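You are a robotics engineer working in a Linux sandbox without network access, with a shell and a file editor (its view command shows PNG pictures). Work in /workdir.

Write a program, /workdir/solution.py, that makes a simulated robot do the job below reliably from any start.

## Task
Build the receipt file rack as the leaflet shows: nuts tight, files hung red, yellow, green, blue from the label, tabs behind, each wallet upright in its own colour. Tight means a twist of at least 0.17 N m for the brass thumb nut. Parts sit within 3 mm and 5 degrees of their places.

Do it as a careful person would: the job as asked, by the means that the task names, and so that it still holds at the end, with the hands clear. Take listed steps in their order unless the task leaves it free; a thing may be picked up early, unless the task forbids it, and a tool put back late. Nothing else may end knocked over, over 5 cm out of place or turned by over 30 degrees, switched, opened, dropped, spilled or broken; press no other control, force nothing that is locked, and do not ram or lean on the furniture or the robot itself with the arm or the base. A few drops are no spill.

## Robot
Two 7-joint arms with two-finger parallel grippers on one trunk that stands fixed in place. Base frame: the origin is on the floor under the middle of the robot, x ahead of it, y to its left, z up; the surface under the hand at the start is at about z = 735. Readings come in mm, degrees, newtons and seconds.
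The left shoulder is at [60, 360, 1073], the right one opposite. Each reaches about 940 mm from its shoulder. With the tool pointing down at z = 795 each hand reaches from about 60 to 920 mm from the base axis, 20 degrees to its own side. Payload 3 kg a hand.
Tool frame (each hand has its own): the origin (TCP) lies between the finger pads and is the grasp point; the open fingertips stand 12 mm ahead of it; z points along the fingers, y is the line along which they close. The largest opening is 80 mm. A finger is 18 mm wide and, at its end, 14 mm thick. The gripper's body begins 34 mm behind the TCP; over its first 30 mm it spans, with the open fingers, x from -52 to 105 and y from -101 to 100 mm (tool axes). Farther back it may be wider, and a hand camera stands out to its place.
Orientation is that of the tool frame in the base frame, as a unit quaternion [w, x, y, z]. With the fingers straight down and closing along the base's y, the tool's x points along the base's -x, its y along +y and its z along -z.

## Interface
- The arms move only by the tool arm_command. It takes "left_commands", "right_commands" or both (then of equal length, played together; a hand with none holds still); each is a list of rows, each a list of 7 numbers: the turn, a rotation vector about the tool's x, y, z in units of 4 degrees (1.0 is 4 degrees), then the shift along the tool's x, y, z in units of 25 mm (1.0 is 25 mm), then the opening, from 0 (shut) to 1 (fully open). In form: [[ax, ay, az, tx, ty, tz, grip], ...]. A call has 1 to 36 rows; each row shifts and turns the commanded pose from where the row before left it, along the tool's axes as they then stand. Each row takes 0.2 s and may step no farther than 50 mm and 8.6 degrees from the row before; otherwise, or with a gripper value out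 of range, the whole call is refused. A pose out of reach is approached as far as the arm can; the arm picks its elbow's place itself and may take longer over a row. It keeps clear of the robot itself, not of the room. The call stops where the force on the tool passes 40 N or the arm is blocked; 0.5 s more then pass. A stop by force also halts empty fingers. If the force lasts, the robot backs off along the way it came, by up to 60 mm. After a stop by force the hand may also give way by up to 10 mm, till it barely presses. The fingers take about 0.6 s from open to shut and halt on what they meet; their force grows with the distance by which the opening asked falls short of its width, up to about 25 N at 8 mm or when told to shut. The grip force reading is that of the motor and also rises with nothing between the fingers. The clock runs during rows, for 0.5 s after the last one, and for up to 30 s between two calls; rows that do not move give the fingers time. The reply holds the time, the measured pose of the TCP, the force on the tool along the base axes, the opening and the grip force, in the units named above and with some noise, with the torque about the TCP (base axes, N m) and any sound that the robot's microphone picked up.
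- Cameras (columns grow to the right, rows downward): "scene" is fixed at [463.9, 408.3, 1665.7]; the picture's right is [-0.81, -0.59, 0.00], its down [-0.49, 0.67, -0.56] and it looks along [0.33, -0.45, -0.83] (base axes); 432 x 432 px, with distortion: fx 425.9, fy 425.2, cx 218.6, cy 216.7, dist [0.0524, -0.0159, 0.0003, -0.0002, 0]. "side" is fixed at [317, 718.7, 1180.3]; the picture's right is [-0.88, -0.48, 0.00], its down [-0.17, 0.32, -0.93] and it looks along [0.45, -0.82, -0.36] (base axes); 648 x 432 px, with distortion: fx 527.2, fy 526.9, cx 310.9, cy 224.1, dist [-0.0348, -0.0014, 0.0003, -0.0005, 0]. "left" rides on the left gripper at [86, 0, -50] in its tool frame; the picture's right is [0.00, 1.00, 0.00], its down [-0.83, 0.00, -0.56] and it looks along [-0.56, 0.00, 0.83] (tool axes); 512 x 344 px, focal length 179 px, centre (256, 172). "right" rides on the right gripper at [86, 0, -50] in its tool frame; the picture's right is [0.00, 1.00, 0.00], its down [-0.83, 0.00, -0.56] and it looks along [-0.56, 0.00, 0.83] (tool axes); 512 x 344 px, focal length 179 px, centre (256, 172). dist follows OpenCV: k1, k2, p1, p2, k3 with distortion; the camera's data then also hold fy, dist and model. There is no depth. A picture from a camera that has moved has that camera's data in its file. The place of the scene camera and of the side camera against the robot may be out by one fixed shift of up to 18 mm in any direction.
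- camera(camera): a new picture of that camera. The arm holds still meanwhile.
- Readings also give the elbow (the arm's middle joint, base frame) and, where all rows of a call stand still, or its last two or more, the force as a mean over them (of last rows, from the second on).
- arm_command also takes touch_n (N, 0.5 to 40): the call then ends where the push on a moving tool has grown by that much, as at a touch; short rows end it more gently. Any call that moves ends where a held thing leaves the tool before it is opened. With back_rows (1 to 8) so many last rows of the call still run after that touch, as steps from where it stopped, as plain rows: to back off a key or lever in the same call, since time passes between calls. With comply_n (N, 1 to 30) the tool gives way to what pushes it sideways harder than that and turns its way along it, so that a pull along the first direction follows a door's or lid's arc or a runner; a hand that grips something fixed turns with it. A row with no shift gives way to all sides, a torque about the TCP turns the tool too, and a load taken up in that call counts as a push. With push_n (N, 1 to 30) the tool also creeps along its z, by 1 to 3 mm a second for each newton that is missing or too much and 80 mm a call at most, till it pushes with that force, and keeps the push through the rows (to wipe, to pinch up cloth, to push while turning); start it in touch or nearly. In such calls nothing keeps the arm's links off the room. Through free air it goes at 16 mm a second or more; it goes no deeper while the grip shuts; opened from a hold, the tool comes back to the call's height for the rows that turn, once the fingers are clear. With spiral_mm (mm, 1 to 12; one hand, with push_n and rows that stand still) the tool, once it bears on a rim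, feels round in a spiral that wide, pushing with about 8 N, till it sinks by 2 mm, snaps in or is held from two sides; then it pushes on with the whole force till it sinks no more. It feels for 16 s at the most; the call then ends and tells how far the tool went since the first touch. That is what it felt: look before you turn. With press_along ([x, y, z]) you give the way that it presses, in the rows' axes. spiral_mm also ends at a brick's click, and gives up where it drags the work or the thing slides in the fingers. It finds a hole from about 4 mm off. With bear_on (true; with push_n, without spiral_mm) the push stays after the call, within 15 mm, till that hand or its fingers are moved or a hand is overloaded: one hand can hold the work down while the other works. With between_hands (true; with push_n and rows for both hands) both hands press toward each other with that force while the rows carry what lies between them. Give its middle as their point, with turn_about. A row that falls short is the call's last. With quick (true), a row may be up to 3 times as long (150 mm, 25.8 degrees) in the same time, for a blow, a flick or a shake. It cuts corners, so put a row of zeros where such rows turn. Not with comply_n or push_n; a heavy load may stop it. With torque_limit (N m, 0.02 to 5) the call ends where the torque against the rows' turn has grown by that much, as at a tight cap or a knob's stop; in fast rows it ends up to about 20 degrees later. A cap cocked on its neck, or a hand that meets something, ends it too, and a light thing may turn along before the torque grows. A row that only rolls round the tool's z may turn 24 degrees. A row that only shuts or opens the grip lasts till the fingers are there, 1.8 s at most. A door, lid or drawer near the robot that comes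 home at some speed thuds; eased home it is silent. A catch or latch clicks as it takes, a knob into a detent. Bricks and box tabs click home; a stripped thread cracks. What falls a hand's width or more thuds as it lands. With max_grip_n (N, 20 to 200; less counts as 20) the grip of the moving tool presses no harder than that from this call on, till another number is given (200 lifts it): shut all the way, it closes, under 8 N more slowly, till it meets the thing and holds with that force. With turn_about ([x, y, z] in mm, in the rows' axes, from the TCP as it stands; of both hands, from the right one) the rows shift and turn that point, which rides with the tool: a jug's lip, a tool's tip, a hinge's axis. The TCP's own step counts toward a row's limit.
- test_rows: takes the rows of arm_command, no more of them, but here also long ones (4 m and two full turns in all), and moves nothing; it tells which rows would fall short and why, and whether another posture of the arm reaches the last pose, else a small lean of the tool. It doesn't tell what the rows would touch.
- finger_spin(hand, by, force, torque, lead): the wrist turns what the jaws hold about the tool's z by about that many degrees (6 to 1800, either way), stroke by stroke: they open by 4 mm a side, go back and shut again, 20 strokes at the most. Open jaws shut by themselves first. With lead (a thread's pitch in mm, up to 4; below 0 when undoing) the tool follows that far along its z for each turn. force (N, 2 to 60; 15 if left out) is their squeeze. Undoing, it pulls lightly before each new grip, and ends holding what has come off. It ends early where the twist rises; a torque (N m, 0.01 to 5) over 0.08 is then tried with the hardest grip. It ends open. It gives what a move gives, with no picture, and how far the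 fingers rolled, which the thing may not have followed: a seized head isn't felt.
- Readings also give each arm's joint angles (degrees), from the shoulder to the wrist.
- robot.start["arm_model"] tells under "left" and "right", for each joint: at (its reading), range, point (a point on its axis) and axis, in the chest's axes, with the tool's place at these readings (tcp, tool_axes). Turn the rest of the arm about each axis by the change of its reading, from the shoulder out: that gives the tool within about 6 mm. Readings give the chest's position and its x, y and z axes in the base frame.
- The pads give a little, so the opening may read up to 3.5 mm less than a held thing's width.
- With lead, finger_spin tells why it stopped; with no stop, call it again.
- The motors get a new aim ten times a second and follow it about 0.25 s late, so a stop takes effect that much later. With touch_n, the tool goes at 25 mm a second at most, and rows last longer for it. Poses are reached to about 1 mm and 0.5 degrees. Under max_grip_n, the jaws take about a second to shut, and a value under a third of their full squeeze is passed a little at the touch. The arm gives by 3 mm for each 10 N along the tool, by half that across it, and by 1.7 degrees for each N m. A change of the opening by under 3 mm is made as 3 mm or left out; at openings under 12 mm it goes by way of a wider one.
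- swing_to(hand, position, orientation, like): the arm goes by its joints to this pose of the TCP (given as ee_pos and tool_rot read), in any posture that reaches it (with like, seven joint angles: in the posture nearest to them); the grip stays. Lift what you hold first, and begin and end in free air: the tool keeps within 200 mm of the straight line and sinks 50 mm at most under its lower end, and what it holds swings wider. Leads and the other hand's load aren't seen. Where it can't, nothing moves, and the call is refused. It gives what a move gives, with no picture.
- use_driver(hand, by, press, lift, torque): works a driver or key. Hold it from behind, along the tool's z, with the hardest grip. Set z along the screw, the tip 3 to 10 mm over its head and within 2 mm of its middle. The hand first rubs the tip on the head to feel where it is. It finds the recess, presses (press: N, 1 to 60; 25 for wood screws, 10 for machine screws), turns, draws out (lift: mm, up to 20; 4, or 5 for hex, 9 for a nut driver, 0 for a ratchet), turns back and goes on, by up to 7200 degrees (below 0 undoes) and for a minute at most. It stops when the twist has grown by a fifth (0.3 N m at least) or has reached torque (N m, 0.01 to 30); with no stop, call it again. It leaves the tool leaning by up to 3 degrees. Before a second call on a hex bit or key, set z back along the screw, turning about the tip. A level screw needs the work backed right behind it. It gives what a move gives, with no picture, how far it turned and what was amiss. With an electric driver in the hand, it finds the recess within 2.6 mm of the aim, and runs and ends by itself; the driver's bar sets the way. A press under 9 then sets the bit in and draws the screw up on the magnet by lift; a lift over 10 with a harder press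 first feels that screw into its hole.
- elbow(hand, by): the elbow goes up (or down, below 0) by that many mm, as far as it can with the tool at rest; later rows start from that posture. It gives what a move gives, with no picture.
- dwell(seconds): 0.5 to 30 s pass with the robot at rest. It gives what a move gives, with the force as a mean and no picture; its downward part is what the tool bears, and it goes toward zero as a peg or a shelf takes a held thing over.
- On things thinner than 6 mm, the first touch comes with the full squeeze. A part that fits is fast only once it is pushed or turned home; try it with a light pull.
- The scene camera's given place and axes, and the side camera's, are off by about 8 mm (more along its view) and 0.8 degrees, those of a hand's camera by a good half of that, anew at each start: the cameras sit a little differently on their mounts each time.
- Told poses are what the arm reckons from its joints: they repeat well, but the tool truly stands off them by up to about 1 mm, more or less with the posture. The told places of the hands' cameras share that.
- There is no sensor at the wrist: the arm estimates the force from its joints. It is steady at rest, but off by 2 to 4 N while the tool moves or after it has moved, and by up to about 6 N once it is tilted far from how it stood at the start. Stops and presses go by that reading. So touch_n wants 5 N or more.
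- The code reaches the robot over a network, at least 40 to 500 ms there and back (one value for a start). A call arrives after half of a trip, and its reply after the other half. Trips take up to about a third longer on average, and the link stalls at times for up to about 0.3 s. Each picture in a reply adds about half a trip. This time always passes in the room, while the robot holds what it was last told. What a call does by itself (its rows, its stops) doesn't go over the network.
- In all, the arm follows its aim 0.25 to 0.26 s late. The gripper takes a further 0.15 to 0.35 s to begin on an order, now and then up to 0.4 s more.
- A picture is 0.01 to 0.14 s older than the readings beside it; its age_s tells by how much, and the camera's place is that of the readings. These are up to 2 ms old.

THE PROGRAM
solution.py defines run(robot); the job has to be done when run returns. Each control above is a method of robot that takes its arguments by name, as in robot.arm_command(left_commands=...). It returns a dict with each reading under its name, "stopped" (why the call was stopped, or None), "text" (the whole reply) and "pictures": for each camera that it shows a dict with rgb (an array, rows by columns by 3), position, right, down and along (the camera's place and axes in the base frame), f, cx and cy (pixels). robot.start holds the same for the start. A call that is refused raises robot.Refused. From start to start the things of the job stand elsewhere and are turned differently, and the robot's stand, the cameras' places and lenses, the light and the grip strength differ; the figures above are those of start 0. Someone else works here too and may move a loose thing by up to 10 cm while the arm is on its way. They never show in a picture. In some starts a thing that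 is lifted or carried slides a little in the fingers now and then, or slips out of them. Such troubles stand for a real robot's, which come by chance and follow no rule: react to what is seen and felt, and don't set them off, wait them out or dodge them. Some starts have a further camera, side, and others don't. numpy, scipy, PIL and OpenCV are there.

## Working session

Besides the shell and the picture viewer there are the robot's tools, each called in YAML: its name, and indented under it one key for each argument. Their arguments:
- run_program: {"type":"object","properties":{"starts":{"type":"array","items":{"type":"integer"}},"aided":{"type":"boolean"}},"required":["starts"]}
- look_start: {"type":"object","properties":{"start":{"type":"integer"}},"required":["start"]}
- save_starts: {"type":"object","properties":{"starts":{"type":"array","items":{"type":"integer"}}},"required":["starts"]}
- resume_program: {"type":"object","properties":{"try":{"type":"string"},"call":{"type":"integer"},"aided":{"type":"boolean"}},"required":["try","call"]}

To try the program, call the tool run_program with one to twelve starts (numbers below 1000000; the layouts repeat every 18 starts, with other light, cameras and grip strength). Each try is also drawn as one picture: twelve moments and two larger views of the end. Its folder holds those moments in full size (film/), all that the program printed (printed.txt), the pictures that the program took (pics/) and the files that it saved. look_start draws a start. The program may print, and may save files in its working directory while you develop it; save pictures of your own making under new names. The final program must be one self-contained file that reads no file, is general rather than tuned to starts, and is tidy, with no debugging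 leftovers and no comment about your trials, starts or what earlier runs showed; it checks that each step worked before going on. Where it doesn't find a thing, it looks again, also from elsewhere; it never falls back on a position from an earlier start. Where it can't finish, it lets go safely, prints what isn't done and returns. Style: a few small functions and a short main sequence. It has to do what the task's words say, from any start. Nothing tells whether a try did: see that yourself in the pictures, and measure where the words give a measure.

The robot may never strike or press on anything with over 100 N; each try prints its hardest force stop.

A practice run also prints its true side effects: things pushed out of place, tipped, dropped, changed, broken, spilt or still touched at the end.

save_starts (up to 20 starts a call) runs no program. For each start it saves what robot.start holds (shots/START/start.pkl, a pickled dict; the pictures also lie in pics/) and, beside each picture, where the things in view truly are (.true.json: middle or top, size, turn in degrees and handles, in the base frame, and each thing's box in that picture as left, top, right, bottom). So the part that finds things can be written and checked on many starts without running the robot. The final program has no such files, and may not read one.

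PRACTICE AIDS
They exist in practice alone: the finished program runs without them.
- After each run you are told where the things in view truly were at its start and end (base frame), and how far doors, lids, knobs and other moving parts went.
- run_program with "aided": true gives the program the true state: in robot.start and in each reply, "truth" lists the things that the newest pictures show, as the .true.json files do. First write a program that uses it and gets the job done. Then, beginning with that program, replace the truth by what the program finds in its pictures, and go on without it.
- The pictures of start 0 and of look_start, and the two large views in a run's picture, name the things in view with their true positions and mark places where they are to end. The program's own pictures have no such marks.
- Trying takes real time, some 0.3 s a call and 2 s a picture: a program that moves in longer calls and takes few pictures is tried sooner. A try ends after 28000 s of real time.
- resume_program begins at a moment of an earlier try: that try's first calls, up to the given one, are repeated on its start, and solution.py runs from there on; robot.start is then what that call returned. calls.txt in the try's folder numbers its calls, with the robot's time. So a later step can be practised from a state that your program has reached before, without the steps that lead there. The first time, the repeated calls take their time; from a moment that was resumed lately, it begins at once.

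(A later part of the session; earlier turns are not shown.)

run_program:
  starts: [132]
  aided: true

```text
start 132: the program ran to its end; ended at 19 s after 10 calls; force stops 0; side effects: none; picture: runs/071_start132/film.png
truly, at the start (base frame, mm): granite weight middle [644.0, -354.0, 759.0], turned 119.0 degrees; square post middle [720.0, -168.0, 826.0], turned -90.0 degrees; square post middle [775.0, -168.0, 826.0], turned -90.0 degrees; square post middle [830.0, -168.0, 826.0], turned -90.0 degrees; square post middle [885.0, -168.0, 826.0], turned -90.0 degrees; file rail middle [610.0, 14.0, 755.0], turned -90.0 degrees; file rail middle [657.0, 14.0, 755.0], turned -90.0 degrees; red receipt file middle [795.0, 287.0, 817.0], turned 0.0 degrees; red paper wallet middle [810.0, -283.0, 812.0], turned 0.0 degrees; yellow receipt file middle [795.0, 419.0, 817.0], turned 0.0 degrees; yellow paper wallet middle [810.0, -387.0, 812.0], turned 0.0 degrees; green receipt file middle [795.0, 221.0, 817.0], turned 0.0 degrees; green paper wallet middle [810.0, -231.0, 812.0], turned 0.0 degrees; blue receipt file middle [795.0, 353.0, 817.0], turned 0.0 degrees; blue paper wallet middle [810.0, -335.0, 812.0], turned 0.0 degrees; brass thumb nut middle [642.0, 397.0, 751.0], turned 102.0 degrees
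truly, at the end (base frame, mm): granite weight middle [644.0, -354.0, 759.0], turned 119.0 degrees; square post middle [720.0, -168.0, 826.0], turned -90.0 degrees; square post middle [775.0, -168.0, 826.0], turned -90.0 degrees; square post middle [830.0, -168.0, 826.0], turned -90.0 degrees; square post middle [885.0, -168.0, 826.0], turned -90.0 degrees; file rail middle [610.0, 14.0, 755.0], turned -90.0 degrees; file rail middle [657.0, 14.0, 755.0], turned -90.0 degrees; red receipt file middle [795.0, 287.0, 817.0], turned 0.0 degrees; red paper wallet middle [810.0, -283.0, 812.0], turned 0.0 degrees; yellow receipt file middle [795.0, 419.0, 817.0], turned 0.0 degrees; yellow paper wallet middle [810.0, -387.0, 812.0], turned 0.0 degrees; green receipt file middle [795.0, 221.0, 817.0], turned 0.0 degrees; green paper wallet middle [810.0, -231.0, 812.0], turned 0.0 degrees; blue receipt file middle [795.0, 353.0, 817.0], turned 0.0 degrees; blue paper wallet middle [810.0, -335.0, 812.0], turned 0.0 degrees; brass thumb nut middle [642.0, 397.0, 751.0], turned 102.0 degrees
[43.6, 58.3, -6.3, 71.9, 159.5, -32.6, -123.1] [611.6  14.8 778.3]
[1.0, -20.0, 0.4, 144.8, 0.0, 55.2, 1.3] [ 479.9  350.4 1039.7]
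```

```bash
cd /workdir && sed 's/  */ /g' runs/071*/elbow.txt
```

```text
3 l [617. 400. 818. 0. 25. -0.] elbow [ 282. 364. 1313.] j [ -5. 28. 11. 129. 76. -7. -73.]
4 l [643. 399. 780. 0. 25. -0.] elbow [ 315. 379. 1276.] j [ -9. 37. 16. 121. 75. -10. -76.]
5 l [611. 398. 789. 0. 25. -0.] elbow [ 301. 347. 1293.] j [ 2. 33. 4. 120. 110. -4. -106.]
6 l [612. 15. 778. 0. 25. 0.] elbow [ 292. 151. 1169.] j [ 44. 58. -6. 72. 160. -33. -123.]
7 l [610. 16. 816. 0. 26. -1.] elbow [ 282. 155. 1197.] j [ 45. 53. -9. 75. 164. -33. -127.]
8 l [429. 17. 814. 0. 26. -1.] elbow [ 156. 132. 1286.] j [ 73. 35. -17. 116. 143. -20. -86.]
10 r [ 480. -350. 1040. -0. -0. 0.] elbow [ 30. -359. 1398.] j [ 1. -20. 1. 145. 0. 55. 1.]
```

```bash
cd /workdir; cat dev/cfg.py; cat dev/build.sh; wc -l src/*; cat src/00_head.py src/10_arm.py
```

```text
FIRST='-'; VERBOSE=True
def experiment(job):
    a=job.left; a.grip=21.
    park(job.right)
    a.swing(hand(590,304,930),like=(54,13,-48,130,14,42,-4))
    try:
        a.move(hand(618,399,818,0,25)); a.move(hand(643,398,780,0,25))
        a.glide(hand(643,398,800,0,25),hand(611,397,789,0,25),step=25)
        a.glide(hand(611,15,792,0,25),hand(611,15,778,0,25),step=25)
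    except Trouble as e: print(e)
    print(a.joints,at(a.tool))
    try: park(a)
    except Trouble as e: print(e)
    print(a.joints,at(a.tool))
#!/bin/bash
cd /workdir
if [ "$1" = final ]; then cat src/*.py | grep -v '#dev$' | python3 -c "import sys; print(sys.stdin.read().rstrip())" > solution.py
else cat src/*.py dev/dv.py dev/hooks.py dev/cfg.py > solution.py; fi
python3 -m py_compile solution.py && wc -l solution.py
  103 src/00_head.py
  146 src/10_arm.py
  266 src/20_vision.py
   67 src/25_kit.py
  279 src/30_job.py
   77 src/40_weight.py
   74 src/50_posts.py
   47 src/55_rails.py
  172 src/60_nuts.py
  134 src/70_files.py
   50 src/80_wallets.py
  368 src/85_strays.py
   67 src/90_main.py
 1850 total
"""Builds the receipt file rack: weight, posts, rails, nuts, files, wallets.

Lengths are in mm and angles in degrees. Every part is found by fitting its edges to pictures of
the hand cameras, which are calibrated on the rack's base at the start.
"""
from functools import lru_cache

import cv2
import numpy as np
from scipy.spatial.transform import Rotation

X, Y, Z = np.eye(3)


class Trouble(Exception):
    """A step did not work."""


# ---------------------------------------------------------------- poses

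def vec(*values):
    return np.array(values, float)


def unit(v):
    return v / np.maximum(np.linalg.norm(v, axis=-1, keepdims=True), 1e-9)


def pose(x=0., y=0., z=0., yaw=0., pitch=0., roll=0.):
    """A 4 x 4 pose. A positive pitch swings what hangs below it forward, a roll to the left."""
    T = np.eye(4)
    T[:3, :3] = Rotation.from_euler("ZYX", [yaw, -pitch, roll], degrees=True).as_matrix()
    T[:3, 3] = x, y, z
    return T


DOWN = np.diag([-1., 1., -1., 1.])      # fingers down, hand camera toward the robot
inv = np.linalg.inv


def at(T):
    return T[:3, 3].copy()


def moved(T, shift):
    return pose(*shift) @ T


def apply(T, points):
    return np.asarray(points, float) @ T[:3, :3].T + T[:3, 3]


def turn_of(T):
    return Rotation.from_matrix(T[:3, :3]).as_rotvec(degrees=True)


def angle(A, B):
    return np.linalg.norm(turn_of(inv(A) @ B))


def tilt_of(T):
    return np.degrees(np.arccos(np.clip(T[2, 2], -1, 1)))


def yaw_of(T):
    return np.degrees(np.arctan2(-T[0, 1], T[1, 1]))


def about(point, turn):
    """The motion that turns things about a point by a rotation vector."""
    T = np.eye(4)
    T[:3, :3] = Rotation.from_rotvec(turn, degrees=True).as_matrix()
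    return pose(*point) @ T @ pose(*-np.asarray(point))


def numbers(T):
    """The six numbers from which pose builds T."""
    return np.r_[at(T), Rotation.from_matrix(T[:3, :3]).as_euler("ZYX", degrees=True) * (1, -1, 1)]


def hand(*place):
    return pose(*place) @ DOWN


def blend(A, B, share):
    """A tool pose on the way from A to B, on which the hand never turns its back to the robot."""
    if angle(A, B) < 45:
        return pose(*share * (at(B) - at(A))) @ about(at(A), share * turn_of(B @ inv(A))) @ A
    return hand(*(1 - share) * numbers(A @ DOWN) + share * numbers(B @ DOWN))


def raised(T, height):
    return moved(T, (0, 0, max(0, height - T[2, 3])))


def distance(A, B):
    return np.linalg.norm(at(A) - at(B))


def shifted_to(T, x, y):
    return moved(T, (x - T[0, 3], y - T[1, 3], 0))


# ---------------------------------------------------------------- arms

STRETCH = 719.          # shoulder to wrist, with the elbow straight


class Arm:
    """One arm with its gripper and hand camera."""

    def __init__(self, job, robot, name):
        self.job, self.robot, self.name, self.side = job, robot, name, 1 if name == "left" else -1
        self.shoulder = vec(*robot.start["chest position"]) + robot.start["arm_model"][name]["point"][0]
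        self.mount, self.bias, self.white = np.zeros(6), np.zeros(3), np.ones(3)
        self.read(robot.start)
        self.aim, self.grip, self.holding = self.tool, min(self.width, 80.), False

    def read(self, reply):
        w, x, y, z = reply[self.name + "_tool_rot"]
        self.tool = pose(*reply[self.name + "_ee_pos"] - self.bias)
        self.tool[:3, :3] = Rotation.from_quat([x, y, z, w]).as_matrix()
        self.width = reply[self.name + "_gripper_width"]
        self.force = vec(*reply[self.name + "_wrist_force"])
        self.torque = vec(*reply[self.name + "_ft_torque"])
        self.joints, self.elbow = reply[self.name + "_joint angles"], reply[self.name + "_elbow"]

    def slack(self, T):
        """By how much the wrist stays within the arm's stretch at this tool pose."""
        wrist = at(T) - 207 * T[:3, 2] - self.shoulder
        along = wrist @ T[:3, 2]
        return STRETCH - np.hypot(along, np.sqrt(wrist @ wrist - along ** 2) - 88)

    def rows(self, targets, step=40., turn=8.):
        """Rows that lead through the targets, in the whole tenths in which the arm takes them."""
        rows = []
        for target in targets:
            start = self.aim
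            sweep = angle(start, target)
            if sweep >= 45:
                sweep = np.abs(numbers(target @ DOWN) - numbers(start @ DOWN))[3:].sum()
            count = np.ceil(max(1, distance(start, target) / step, sweep / turn))
            for share in np.arange(1, count + 1) / count:
                change = inv(self.aim) @ blend(start, target, share)
                spin, shift = turn_of(change).round(1), at(change).round(1)
                rows.append([*(spin / 4).tolist(), *(shift / 25).tolist(), self.grip / 80])
                self.aim = self.aim @ pose(*shift) @ about((0, 0, 0), spin)
        return rows

    def follows(self, *targets):
        """Asks the robot whether the arm can go along a path."""
        aim, rows = self.aim, self.rows(targets, 300, 30)
        self.aim = aim
        text = self.robot.test_rows(**{self.name + "_commands": rows[:36]})["text"]
        note("test", len(rows), text[:300])  #dev
        return "short by" not in text

    def send(self, rows, **options):
        """Plays rows and tells whether they were stopped."""
        for first in range(0, len(rows), 36):
            reply = self.robot.arm_command(**{self.name + "_commands": rows[first:first + 36]}, **options)
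            self.read(reply)
            short = "short by" in reply["text"]
            if reply["stopped"] or short:
                self.aim = self.tool
            if self.holding and (self.width < self.holding / 3 or "left the tool" in str(reply["stopped"])):
                self.part_with()
                note("LOST", self.job.part.name, six(self.job.loose), self.width, "after", self.robot.last["time_s"] - self.since, at(self.tool) - self.whence)  #dev
                raise Trouble(f"the {self.job.part.name} slipped out of the fingers")
            if short:
                raise Trouble(f"the {self.name} arm cannot reach that far")
            if reply["stopped"]:
                return True
        return False

    def glide(self, *targets, step=40., turn=8.):
        """Commands a path. A turn of the hand swings the elbow out, so that is lifted when it nears the wall."""
        rows = self.rows(targets, step, turn)
        while rows:
            swings = np.cumsum([10 * np.linalg.norm(row[:3]) for row in rows])
            count = max(1, np.sum(swings < self.job.elbow_room(self)))
            if self.send(rows[:count]):
                raise Trouble(f"the {self.name} hand met something on its way")
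            if self.job.elbow_room(self) < 40:
                self.read(self.robot.elbow(hand=self.name, by=150))
                note("elbow", self.elbow, self.joints, at(self.tool), self.robot.last["text"][-200:])  #dev
            rows = rows[count:]

    def move(self, *targets, step=40., turn=8., within=3.):
        """Goes along a path that ends in free air, and makes up for what the hand is off at the end."""
        self.glide(*targets, step=step, turn=turn)
        error = inv(self.aim) @ self.tool
        if max(np.linalg.norm(at(error)), 2.5 * np.linalg.norm(turn_of(error))) > within:
            self.aim = self.tool
            self.glide(targets[-1])

    def swing(self, target, like=(0, -20, 0, 145, 0, 55, 0)):
        """Goes to a pose by the joints, and leaves them in a given posture."""
        x, y, z, w = Rotation.from_matrix(target[:3, :3]).as_quat().tolist()
        self.read(self.robot.swing_to(hand=self.name, position=(at(target) + self.bias).tolist(),
                                      orientation=[w, x, y, z], like=list(like)))
        self.aim = self.tool
        note("swing", self.name, at(self.tool) - at(target), angle(self.tool, target), self.joints)  #dev

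    def feel(self, target, force=5., step=3.):
        """Moves slowly and tells whether the hand touched something."""
        start = self.aim
        touched = self.send(self.rows([target], step), touch_n=force)
        if touched:
            way = at(target) - at(start)
            self.aim = blend(start, target, (at(self.tool) - at(start)) @ way / (way @ way + 1e-9))
        return touched

    def meets(self, target, force=5., step=3.):
        """Like feel, but a touch has to be borne out by a second one, as the force is noisy while the arm moves."""
        return self.feel(target, force, step) and self.feel(target, force, step)

    def press(self, target, force, way=-Z, step=4., **options):
        """Moves while it pushes one way with a force."""
        along = (way @ self.aim[:3, :3]).tolist()
        self.send(self.rows(4 * [target], step), push_n=force, press_along=along, **options)
        self.aim = moved(self.aim, way * ((at(self.tool) - at(self.aim)) @ way))

    def part_with(self):
        """Notes where the held part leaves the fingers."""
        if self.holding:
            self.job.loose, self.holding = self.tool @ self.load, False

    def open(self, width):
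        self.part_with()
        self.grip = float(width)
        self.send(self.rows([self.aim]))

    def shut(self, thickness, grip):
        """Takes hold of a part of about that thickness, with the hand at grip in the part's frame."""
        self.open(0)
        if not max(thickness - 4, .3) < self.width < thickness + 2.5:
            raise Trouble(f"the grip closed to {self.width} mm on a part of {thickness:.0f} mm")
        self.holding, self.load = self.width, inv(grip)
        self.since, self.whence = self.robot.last["time_s"], at(self.tool)  #dev

    def look(self):
        self.send(self.rows([self.aim]))
        picture = self.robot.camera(camera=self.name)["pictures"][self.name]
        picture["position"] = picture["position"] - self.bias
        self.view = View(picture, self.mount, self.white, self.tool, self.width)
        return self.view
```

```bash
cd /workdir; cat src/20_vision.py src/25_kit.py
```

```text
# ---------------------------------------------------------------- pictures

# A tone is the way in which the colour changes when an edge is crossed into a part.
BRIGHT = vec(1, 1, 1) / 3
DARK = -BRIGHT
WARM = vec(.7, 0, -.7)
PAPER = vec(0, .5, .5)
COOL = vec(-.3, 0, 1)
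ANY = vec(0, 0, 0)

FIX = (0, 1)            # a range that is not searched

# Hue, its spread, and the range of saturation of each material.
COLOURS = {"wood": (29, 9, .35, .85), "granite": (40, 14, .15, .42), "brass": (43, 8, .5, 1.),
           "red": (2, 14, .4, 1.), "yellow": (45, 9, .5, 1.), "green": (131, 30, .25, 1.),
           "blue": (218, 22, .35, 1.)}


def sample(image, pixels):
    pixels = np.clip(pixels, -9, 999).astype(np.float32)
    return cv2.remap(image, pixels[..., 0], pixels[..., 1], cv2.INTER_CUBIC, borderMode=cv2.BORDER_REPLICATE)


class View:
    """A picture of a hand camera, with the camera's corrected place."""

    def __init__(self, picture, mount, white, tool, opening):
        self.rgb = (picture["rgb"] / white).astype(np.float32)
        self.focal, self.centre = picture["f"], vec(picture["cx"], picture["cy"]) - .5
        self.told = np.eye(4)
        self.told[:3] = np.column_stack([picture[k] for k in ("right", "down", "along", "position")])
        self.tool, self.opening, self.blocks = tool, opening, []
        self.remount(mount)

    def remount(self, mount):
        self.camera = self.told @ pose(*mount)
        self.eye = at(self.camera)

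    def project(self, points):
        local = (points - self.eye) @ self.camera[:3, :3]
        return self.centre + self.focal * local[..., :2] / np.maximum(local[..., 2:], 1.)

    def pick(self, image, points):
        """The values of an image where the points appear."""
        pixels = np.clip(np.rint(self.project(points)), 0, vec(*image.shape[::-1]) - 1).astype(int)
        return image[pixels[..., 1], pixels[..., 0]]

    def shows(self, points):
        """Which points lie within the picture and are not behind a finger or a known part."""
        pixels = self.project(points)
        seen = np.all((pixels > 2) & (pixels < vec(*self.rgb.shape[1::-1]) - 3), axis=-1)
        eye, ends = apply(inv(self.tool), self.eye), apply(inv(self.tool), points)
        for x in (-9, 0, 9):
            share = (eye[0] - x) / np.maximum(eye[0] - ends[..., 0], 1e-6)
            cut = eye + share[..., None] * (ends - eye)
            side = np.abs(cut[..., 1]) - self.opening / 2 - np.clip(-.5 * (cut[..., 2] + 8), 0, 12)
            seen &= ~((share < 1) & (cut[..., 2] < 13.5) & (side > -1.5) & (side < 17))
        for shape, T in self.blocks:
            eye, ends = apply(inv(T), self.eye), apply(inv(T), points)
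            low, high = ((bound - eye) / (ends - eye + 1e-9)
                         for bound in (shape.min((0, 1)) - 1.5, shape.max((0, 1)) + 1.5))
            enter, leave = np.minimum(low, high).max(-1), np.maximum(low, high).min(-1)
            seen &= (enter > leave) | (enter > 1) | (leave < 0)
        return seen

    def likeness(self, colour):
        """For each pixel, from 0 to 1, how much it looks like a material; a half behind the fingers."""
        h, s, v = cv2.split(cv2.cvtColor(cv2.GaussianBlur(self.rgb, (0, 0), .7), cv2.COLOR_RGB2HSV))
        if colour in ("metal", "bright metal"):
            ground = cv2.morphologyEx(cv2.GaussianBlur(v, (0, 0), 1), cv2.MORPH_OPEN, np.ones((31, 31)))
            if colour == "bright metal":
                mat = vec(750, 0, MAT) + grid((160, 6), (500, 6), FIX)
                ground = np.maximum(ground, 1.1 * np.median(self.pick(v, mat)[self.shows(mat) & (self.pick(s, mat) < .2)]))
            like = np.clip((v / (ground + 1) - 1.1) / .2, 0, 1) * np.clip((.22 - s) / .08, 0, 1)
        else:
            hue, spread, low, high = COLOURS[colour]
            like = (np.clip(3 - 2.5 * np.abs((h - hue + 180) % 360 - 180) / spread, 0, 1)
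                    * np.clip((s - low) / .1 + .5, 0, 1) * np.clip((high - s) / .1 + 1, 0, 1)
                    * np.clip(v / 6 - 1, 0, 1))
            like = np.maximum(like, (v < 16) * cv2.dilate(cv2.blur(like, (3, 3)), np.ones((31, 31))))
        pixels = np.dstack(np.meshgrid(np.arange(h.shape[1]), np.arange(h.shape[0])))
        rays = np.dstack([(pixels - self.centre) / self.focal, np.ones_like(h)])
        return np.where(self.shows(apply(self.camera, 900 * rays)), like, .5).astype(np.float32)

    def sharpness(self):
        """For each pixel, from 0 to 1, how much of an edge it lies on."""
        rise = cv2.morphologyEx(cv2.GaussianBlur(self.rgb, (0, 0), .6), cv2.MORPH_GRADIENT, np.ones((3, 3)))
        return 1 - 30 / (np.linalg.norm(rise, axis=2) + 30)

    def grey(self, points):
        """The camera's colour cast, from points that mostly lie on grey surfaces."""
        colours = sample(self.rgb, self.project(points)[None])[0][self.shows(points)] + 1
        colours /= colours.mean(1, keepdims=True)
        cast = np.median(colours, 0)
        for radius in (.2, .12, .07):
            cast = colours[np.linalg.norm(colours - cast, axis=1) < radius].mean(0)
        return cast


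def line(a, b, inward, tone, count=6, trim=.12):
    """Edge samples from a to b. Each row holds a point, its tangent, the way inward and the tone."""
    a, b = vec(*a), vec(*b)
    points = a + np.linspace(trim, 1 - trim, count)[:, None] * (b - a)
    return np.hstack([points, np.tile(np.r_[unit(b - a), inward, tone], (count, 1))])


def rectangle(centre, half_x, half_y, tone, count=6, trim=.12):
    corners = [vec(*centre) + (i * half_x, j * half_y, 0) for i, j in ((1, 1), (-1, 1), (-1, -1), (1, -1))]
    return np.vstack([line(a, b, np.cross(Z, unit(b - a)), tone, count, trim)
                      for a, b in zip(corners, corners[1:] + corners[:1])])


def circle(centre, radius, tone, count=12):
    angles = (np.arange(count) + .5) * 2 * np.pi / count
    out = np.column_stack([np.cos(angles), np.sin(angles), 0 * angles])
    return np.hstack([centre + radius * out, np.cross(Z, out), -out, np.tile(tone, (count, 1))])


def placed(edges, T):
    turn = T[:3, :3].T
    return np.hstack([apply(T, edges[:, :3]), edges[:, 3:6] @ turn, edges[:, 6:9] @ turn, edges[:, 9:]])


def contrast(change, tones):
    return np.where(tones.any(-1), np.sum(change * tones, -1), np.linalg.norm(change, axis=-1) / 2)


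def find_edges(view, edges, span, faint=4.):
    """Searches across each edge sample: the normals, the places along them, and which were found."""
    points, tones = edges[:, :3], edges[:, 9:]
    pixels = view.project(points)
    along = unit(view.project(points + edges[:, 3:6]) - pixels)
    normal = along[:, ::-1] * (1, -1)
    normal *= np.sign(np.sum(normal * (view.project(points + edges[:, 6:9]) - pixels), 1))[:, None]
    steps = np.arange(-span - 1.5, span + 1.6, .5)
    colours = sum(sample(view.rgb, (pixels + k * along)[:, None] + steps[:, None] * normal[:, None])
                  for k in (-1, 0, 1)) / 3
    rise = contrast(colours[:, 4:] - colours[:, :-4], tones[:, None])
    best, rows = np.argmax(rise[:, 1:-1], 1) + 1, np.arange(len(edges))
    before, peak, after = (rise[rows, best + k] for k in (-1, 0, 1))
    found = (peak > faint) & (peak >= before) & (peak >= after) & view.shows(points)
    offset = steps[2 + best] + .25 * (before - after) / np.minimum(before - 2 * peak + after, -1e-6)
    return normal, np.sum(normal * pixels, 1) + offset, found


def fit(views, model, doubt, spans=(5, 3, 2)):
    """Fits the numbers x of model(x, view) -> edges, which lie within about doubt of zero.

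    Returns x and the share of the visible edge samples that the pictures bear out.
    """
    x, doubt = np.zeros(len(doubt)), vec(*doubt)
    for span in spans:
        marks = [find_edges(view, model(x, view), span) for view in views]

        def misses(x):
            pixels = [view.project(model(x, view)[:, :3]) for view in views]
            return np.concatenate([(np.sum(normal * p, 1) - place)[found]
                                   for p, (normal, place, found) in zip(pixels, marks)])

        miss = misses(x)
        slope = np.column_stack([(misses(x + d) - miss) / .02 for d in .02 * np.eye(len(x))])
        step = np.zeros(len(x))
        for scale in span * vec(1, .5, .3, .2, .2, .2):
            weighted = slope.T / (1 + ((miss + slope @ step) / scale) ** 2) ** 2
            step = -np.linalg.solve(weighted @ slope + np.diag(.25 / doubt ** 2),
                                    weighted @ miss + .25 * x / doubt ** 2)
        x = x + step
    visible = sum(view.shows(model(x, view)[:, :3]).sum() for view in views)
    return x, np.sum(np.abs(misses(x)) < .8) / max(visible, 12)


def prism(footprint, height):
    """The top and the bottom corners of a part whose origin is the middle of its top."""
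    return np.array([[(x, y, z) for x, y in footprint] for z in (0, -height)], float)


def box(length, width, height):
    return prism([(i * length / 2, j * width / 2) for i, j in ((1, 1), (-1, 1), (-1, -1), (1, -1))], height)


def block(xs, ys, zs):
    """A box between two bounds along each axis."""
    return box(np.ptp(xs), np.ptp(ys), np.ptp(zs)) + (np.mean(xs), np.mean(ys), max(zs))


def ridges(shape):
    """Samples along all edges of a prism: point, tangent, and the normals of the two faces that meet."""
    (top, bottom), samples = shape, []
    sides = unit(np.cross(np.roll(top, -1, 0) - top, Z))
    for i in range(len(top)):
        for a, b, face in ((top[i - 1], top[i], Z), (bottom[i - 1], bottom[i], -Z), (top[i], bottom[i], sides[i])):
            samples.append(line(a, b, sides[i - 1], face, int(np.clip(np.linalg.norm(b - a) / 4, 2, 20)), .06))
    return np.vstack(samples)


def bounding(ridge, eye):
    """Which samples of a prism's edges lie on its outline, from each place of the eye in the prism's frame."""
    first, second = (eye @ face.T > np.sum(ridge[:, :3] * face, 1) for face in (ridge[:, 6:9], ridge[:, 9:]))
    return first != second


def outline(shape, T, view):
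    """The edges that bound a prism in a view, in the prism's own frame."""
    ridge = ridges(shape)
    ridge = ridge[bounding(ridge, apply(inv(T), view.eye))]
    return np.hstack([ridge[:, :6], -ridge[:, 6:9] - ridge[:, 9:], 0 * ridge[:, :3]])


def grid(*ranges):
    """All combinations of values from -half to half, for each (half, step)."""
    values = [np.arange(-(half // step), half // step + 1) * step for half, step in ranges]
    return np.stack(np.meshgrid(*values, indexing="ij"), -1).reshape(-1, len(ranges))


def poses(rows):
    """Many poses at once, from rows of the six numbers that pose takes."""
    T = np.tile(np.eye(4), (len(rows), 1, 1))
    T[:, :3, :3] = Rotation.from_euler("ZYX", rows[:, 3:] * (1, -1, 1), degrees=True).as_matrix()
    T[:, :3, 3] = rows[:, :3]
    return T


def spread(T, points):
    """The points of a part in each of many poses."""
    return points @ T[:, :3, :3].transpose(0, 2, 1) + T[:, None, :3, 3]


def support(view, edges, T):
    """For each of many poses, from 0 to 1, how well the picture shows edges where a part's would lie."""
    middle, ahead, inside = (view.project(spread(T, edges[:, :3] + d)) for d in (0, edges[:, 3:6], edges[:, 6:9]))
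    normal = unit(ahead - middle)[..., ::-1] * (1, -1)
    normal *= np.sign(np.sum(normal * (inside - middle), -1, keepdims=True))
    rise = contrast(sample(view.rgb, middle + normal) - sample(view.rgb, middle - normal), edges[:, 9:]).clip(0)
    return (rise / (rise + 13)).mean(1)


def fill(view, like, shape, T, margin, thinning=1):
    """For each of many poses, how full of its colour a prism is, and by how much fuller than its surroundings."""
    ridge = ridges(shape)[::thinning]
    outward = np.clip(ridge[:, 6:9] + ridge[:, 9:], -1, 1)
    inner = ridge[:, :3] - outward * np.minimum(margin, .35 * np.ptp(shape, axis=(0, 1)))
    full = view.pick(like, spread(T, inner)).mean(1)
    rim = bounding(ridge, np.einsum("nji,nj->ni", T[:, :3, :3], view.eye - T[:, :3, 3]))
    return full, full - np.average(view.pick(like, spread(T, ridge[:, :3] + outward * margin)), 1, rim + 1e-6)


def search(view, part, guess, ranges, pivot=np.eye(4)):
    """The pose near a guess at which a part best fills a patch of its colour and meets edges, and how full it is.

    The ranges are (half width, step) for x, y, z, yaw and pitch, in the part's frame.
    """
    like = view.likeness(part.colour)
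    for _ in range(3):
        T, step = guess @ pivot @ poses(grid(*ranges, FIX)) @ inv(pivot), min(ranges[0][1], ranges[1][1])
        if len(T) > 3000:
            T = T[np.argsort(-fill(view, like, part.shape, T, max(1.5, step), 11)[0])[:max(3000, len(T) // 20)]]
        full, score = fill(view, like, part.shape, T, max(1.5, step))
        if step <= 1:
            edges = part.edges(guess, view)
            edges = edges[view.shows(apply(guess, edges[:, :3]))]
            score = score * (part.colour != "metal") + 2 * support(view, edges, T)
        guess = T[np.argmax(score)]
        ranges = [(min(half, step), step / 2) for half, step in ranges]
    return guess, full[np.argmax(score)]


# ---------------------------------------------------------------- the kit

class Part:
    """A kind of part. Its origin is the middle of its top; the fingers close along its y.

    It is known in pictures by its colour and outline, or by the given edges. Its play is how far
    it is looked for in the fingers: along its x, along its z and in pitch. Its boxes also cover
    what stands out from its shape, and its bulk is one box round them.
    """

    def __init__(self, name, colour, shape, *marks, outlined=True, play=(4, 12, 12), boxes=None, thickness=None):
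        self.name, self.colour, self.shape, self.marks, self.play = name, colour, shape, marks, play
        self.outlined, self.boxes = outlined, boxes or [shape]
        self.bulk = block(*np.quantile(self.boxes, (0, 1), (0, 1, 2)).T)
        self.thickness, self.middle = thickness or np.ptp(shape[..., 1]), pose(*shape.mean((0, 1)))

    def edges(self, T, view):
        return np.vstack([*self.marks, *[outline(self.shape, T, view)] * self.outlined])


MAT = 744.              # height of the mat on which the kit lies

# Places on the base, from the middle of its top; its label is toward -x.
SOCKETS = FAR_LEFT, NEAR_LEFT, FAR_RIGHT, NEAR_RIGHT = [vec(i * 82, j * 106, 0) for j in (1, -1) for i in (1, -1)]
POCKET = vec(30, 0, 0)
PLACES = {"blue": 51., "green": 17., "yellow": -17., "red": -51.}       # of the files along the rails
POST_TOP = 136.                 # of a fitted post's square part
RAIL_TOP = POST_TOP + 6
NUT_TOP = RAIL_TOP + 14         # of a tight nut
FILE_TOP = RAIL_TOP + 7         # of a hung file's walls
WALLET_TOP = FILE_TOP + 15      # of a wallet that stands in its file
LABEL = block((-101, -73), (-41, 41), (-20, 0))
BASE_EDGES = np.vstack([np.delete(rectangle((0, 0, 0), 100, 125, WARM, 12, .05), np.s_[12:24], 0),
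                        *(rectangle(socket, 6.2, 6.2, (DARK - WARM) / 2, 3, .25) for socket in SOCKETS),
                        rectangle(POCKET, 25.7, 65.7, DARK, 8), rectangle((-84, 0, 0), 10.4, 40.4, PAPER)])

BASE = Part("base", "wood", box(200, 250, 22))
WEIGHT = Part("weight", "granite", box(130, 50, 30))
POST_HEAD = np.vstack([*(line((0, y, 3), (0, y, 12), -Y * y, DARK, 4) for y in (-2.8, 2.8)),
                       line((-5, -2, 0), (-5, 2, 0), -Z, BRIGHT, 8)])
POST = Part("post", "metal", box(12, 12, 152),
            *(line((-6, y, 0), (-6, y, -140), -Y * y, ANY, 12, .01) for y in (-6, 6)),
            POST_HEAD, line((-6, -4, -152), (-6, 4, -152), Z, COOL, 8),
            outlined=False, boxes=[box(12, 12, 165) + 13 * Z])
RAIL = Part("rail", "metal", box(188, 14, 6), rectangle((0, 0, 0), 94, 7, ANY, 10, .06),
            *(circle((x, 0, 0), 3.9, DARK) for x in (-82, 82)), outlined=False, play=(7, 8, 4))
NUT = Part("nut", "brass", prism(circle(0, 11, ANY, 24)[:, :2], 10.5),
           circle(0, 11, ANY, 24), circle(-10.5 * Z, 11, ANY, 24)[[7, 8, 9, 14, 15, 16]],
           circle(-14 * Z, 6.5, ANY, 16)[5:11], *(line((-1, y, 0), (-1, y, -10), -Y * y, ANY, 4) for y in (-11, 11)),
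           outlined=False, play=(.4, 8, .9), boxes=[box(20, 20, 14)])
TABS = {colour: box(44.5, 2, 22) + (1.31 * place, 14, 22) for colour, place in PLACES.items()}
FILES = {colour: Part(colour + " file", colour, box(184, 30, 125), line((-90, -12, -20), (-90, 12, -20), -X, BRIGHT, 12),
                      boxes=[box(184, 30, 125), box(237, 30, 12), TABS[colour]], thickness=2) for colour in PLACES}
WALLETS = {colour: Part(colour + " wallet", colour, box(164, 11, 136), line((-82, -4, 0), (-82, 4, 0), -Z, ANY, 8),
                        line((-82, -4, -136), (-82, 4, -136), Z, ANY, 12), play=(4, 20, 16))
           for colour in ("green", "red", "blue", "yellow")}

# What stands fixed round the kit, from the middle of the base's top as it lies at first.
TABLE_FRONT = block((-262, -217), (-600, 600), (-120, -31))
LEAFLET = block((135, 330), (-330, 330), (-31, 300))
FURNITURE = [TABLE_FRONT, LEAFLET, block((-217, 500), (-600, 600), (-120, -31)),
             block((-215, 130), (-440, 470), (-31, -22)), block((-500, 500), (-700, -625), (-120, 700)),
             *(block((-212, -129), (y - 5, y + 5), (-22, -14)) for y in (-48, 48)),         # the rails' rests
             *(block((x - 13, x + 13), (-195, -169), (-22, -10)) for x in (-80, -25, 30, 85)),      # the posts' holders
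             *(block((-20, 40), (y - 12, y + 12), (-22, -10)) for y in (-245, -297, -349, -401))]   # and the wallets'
```

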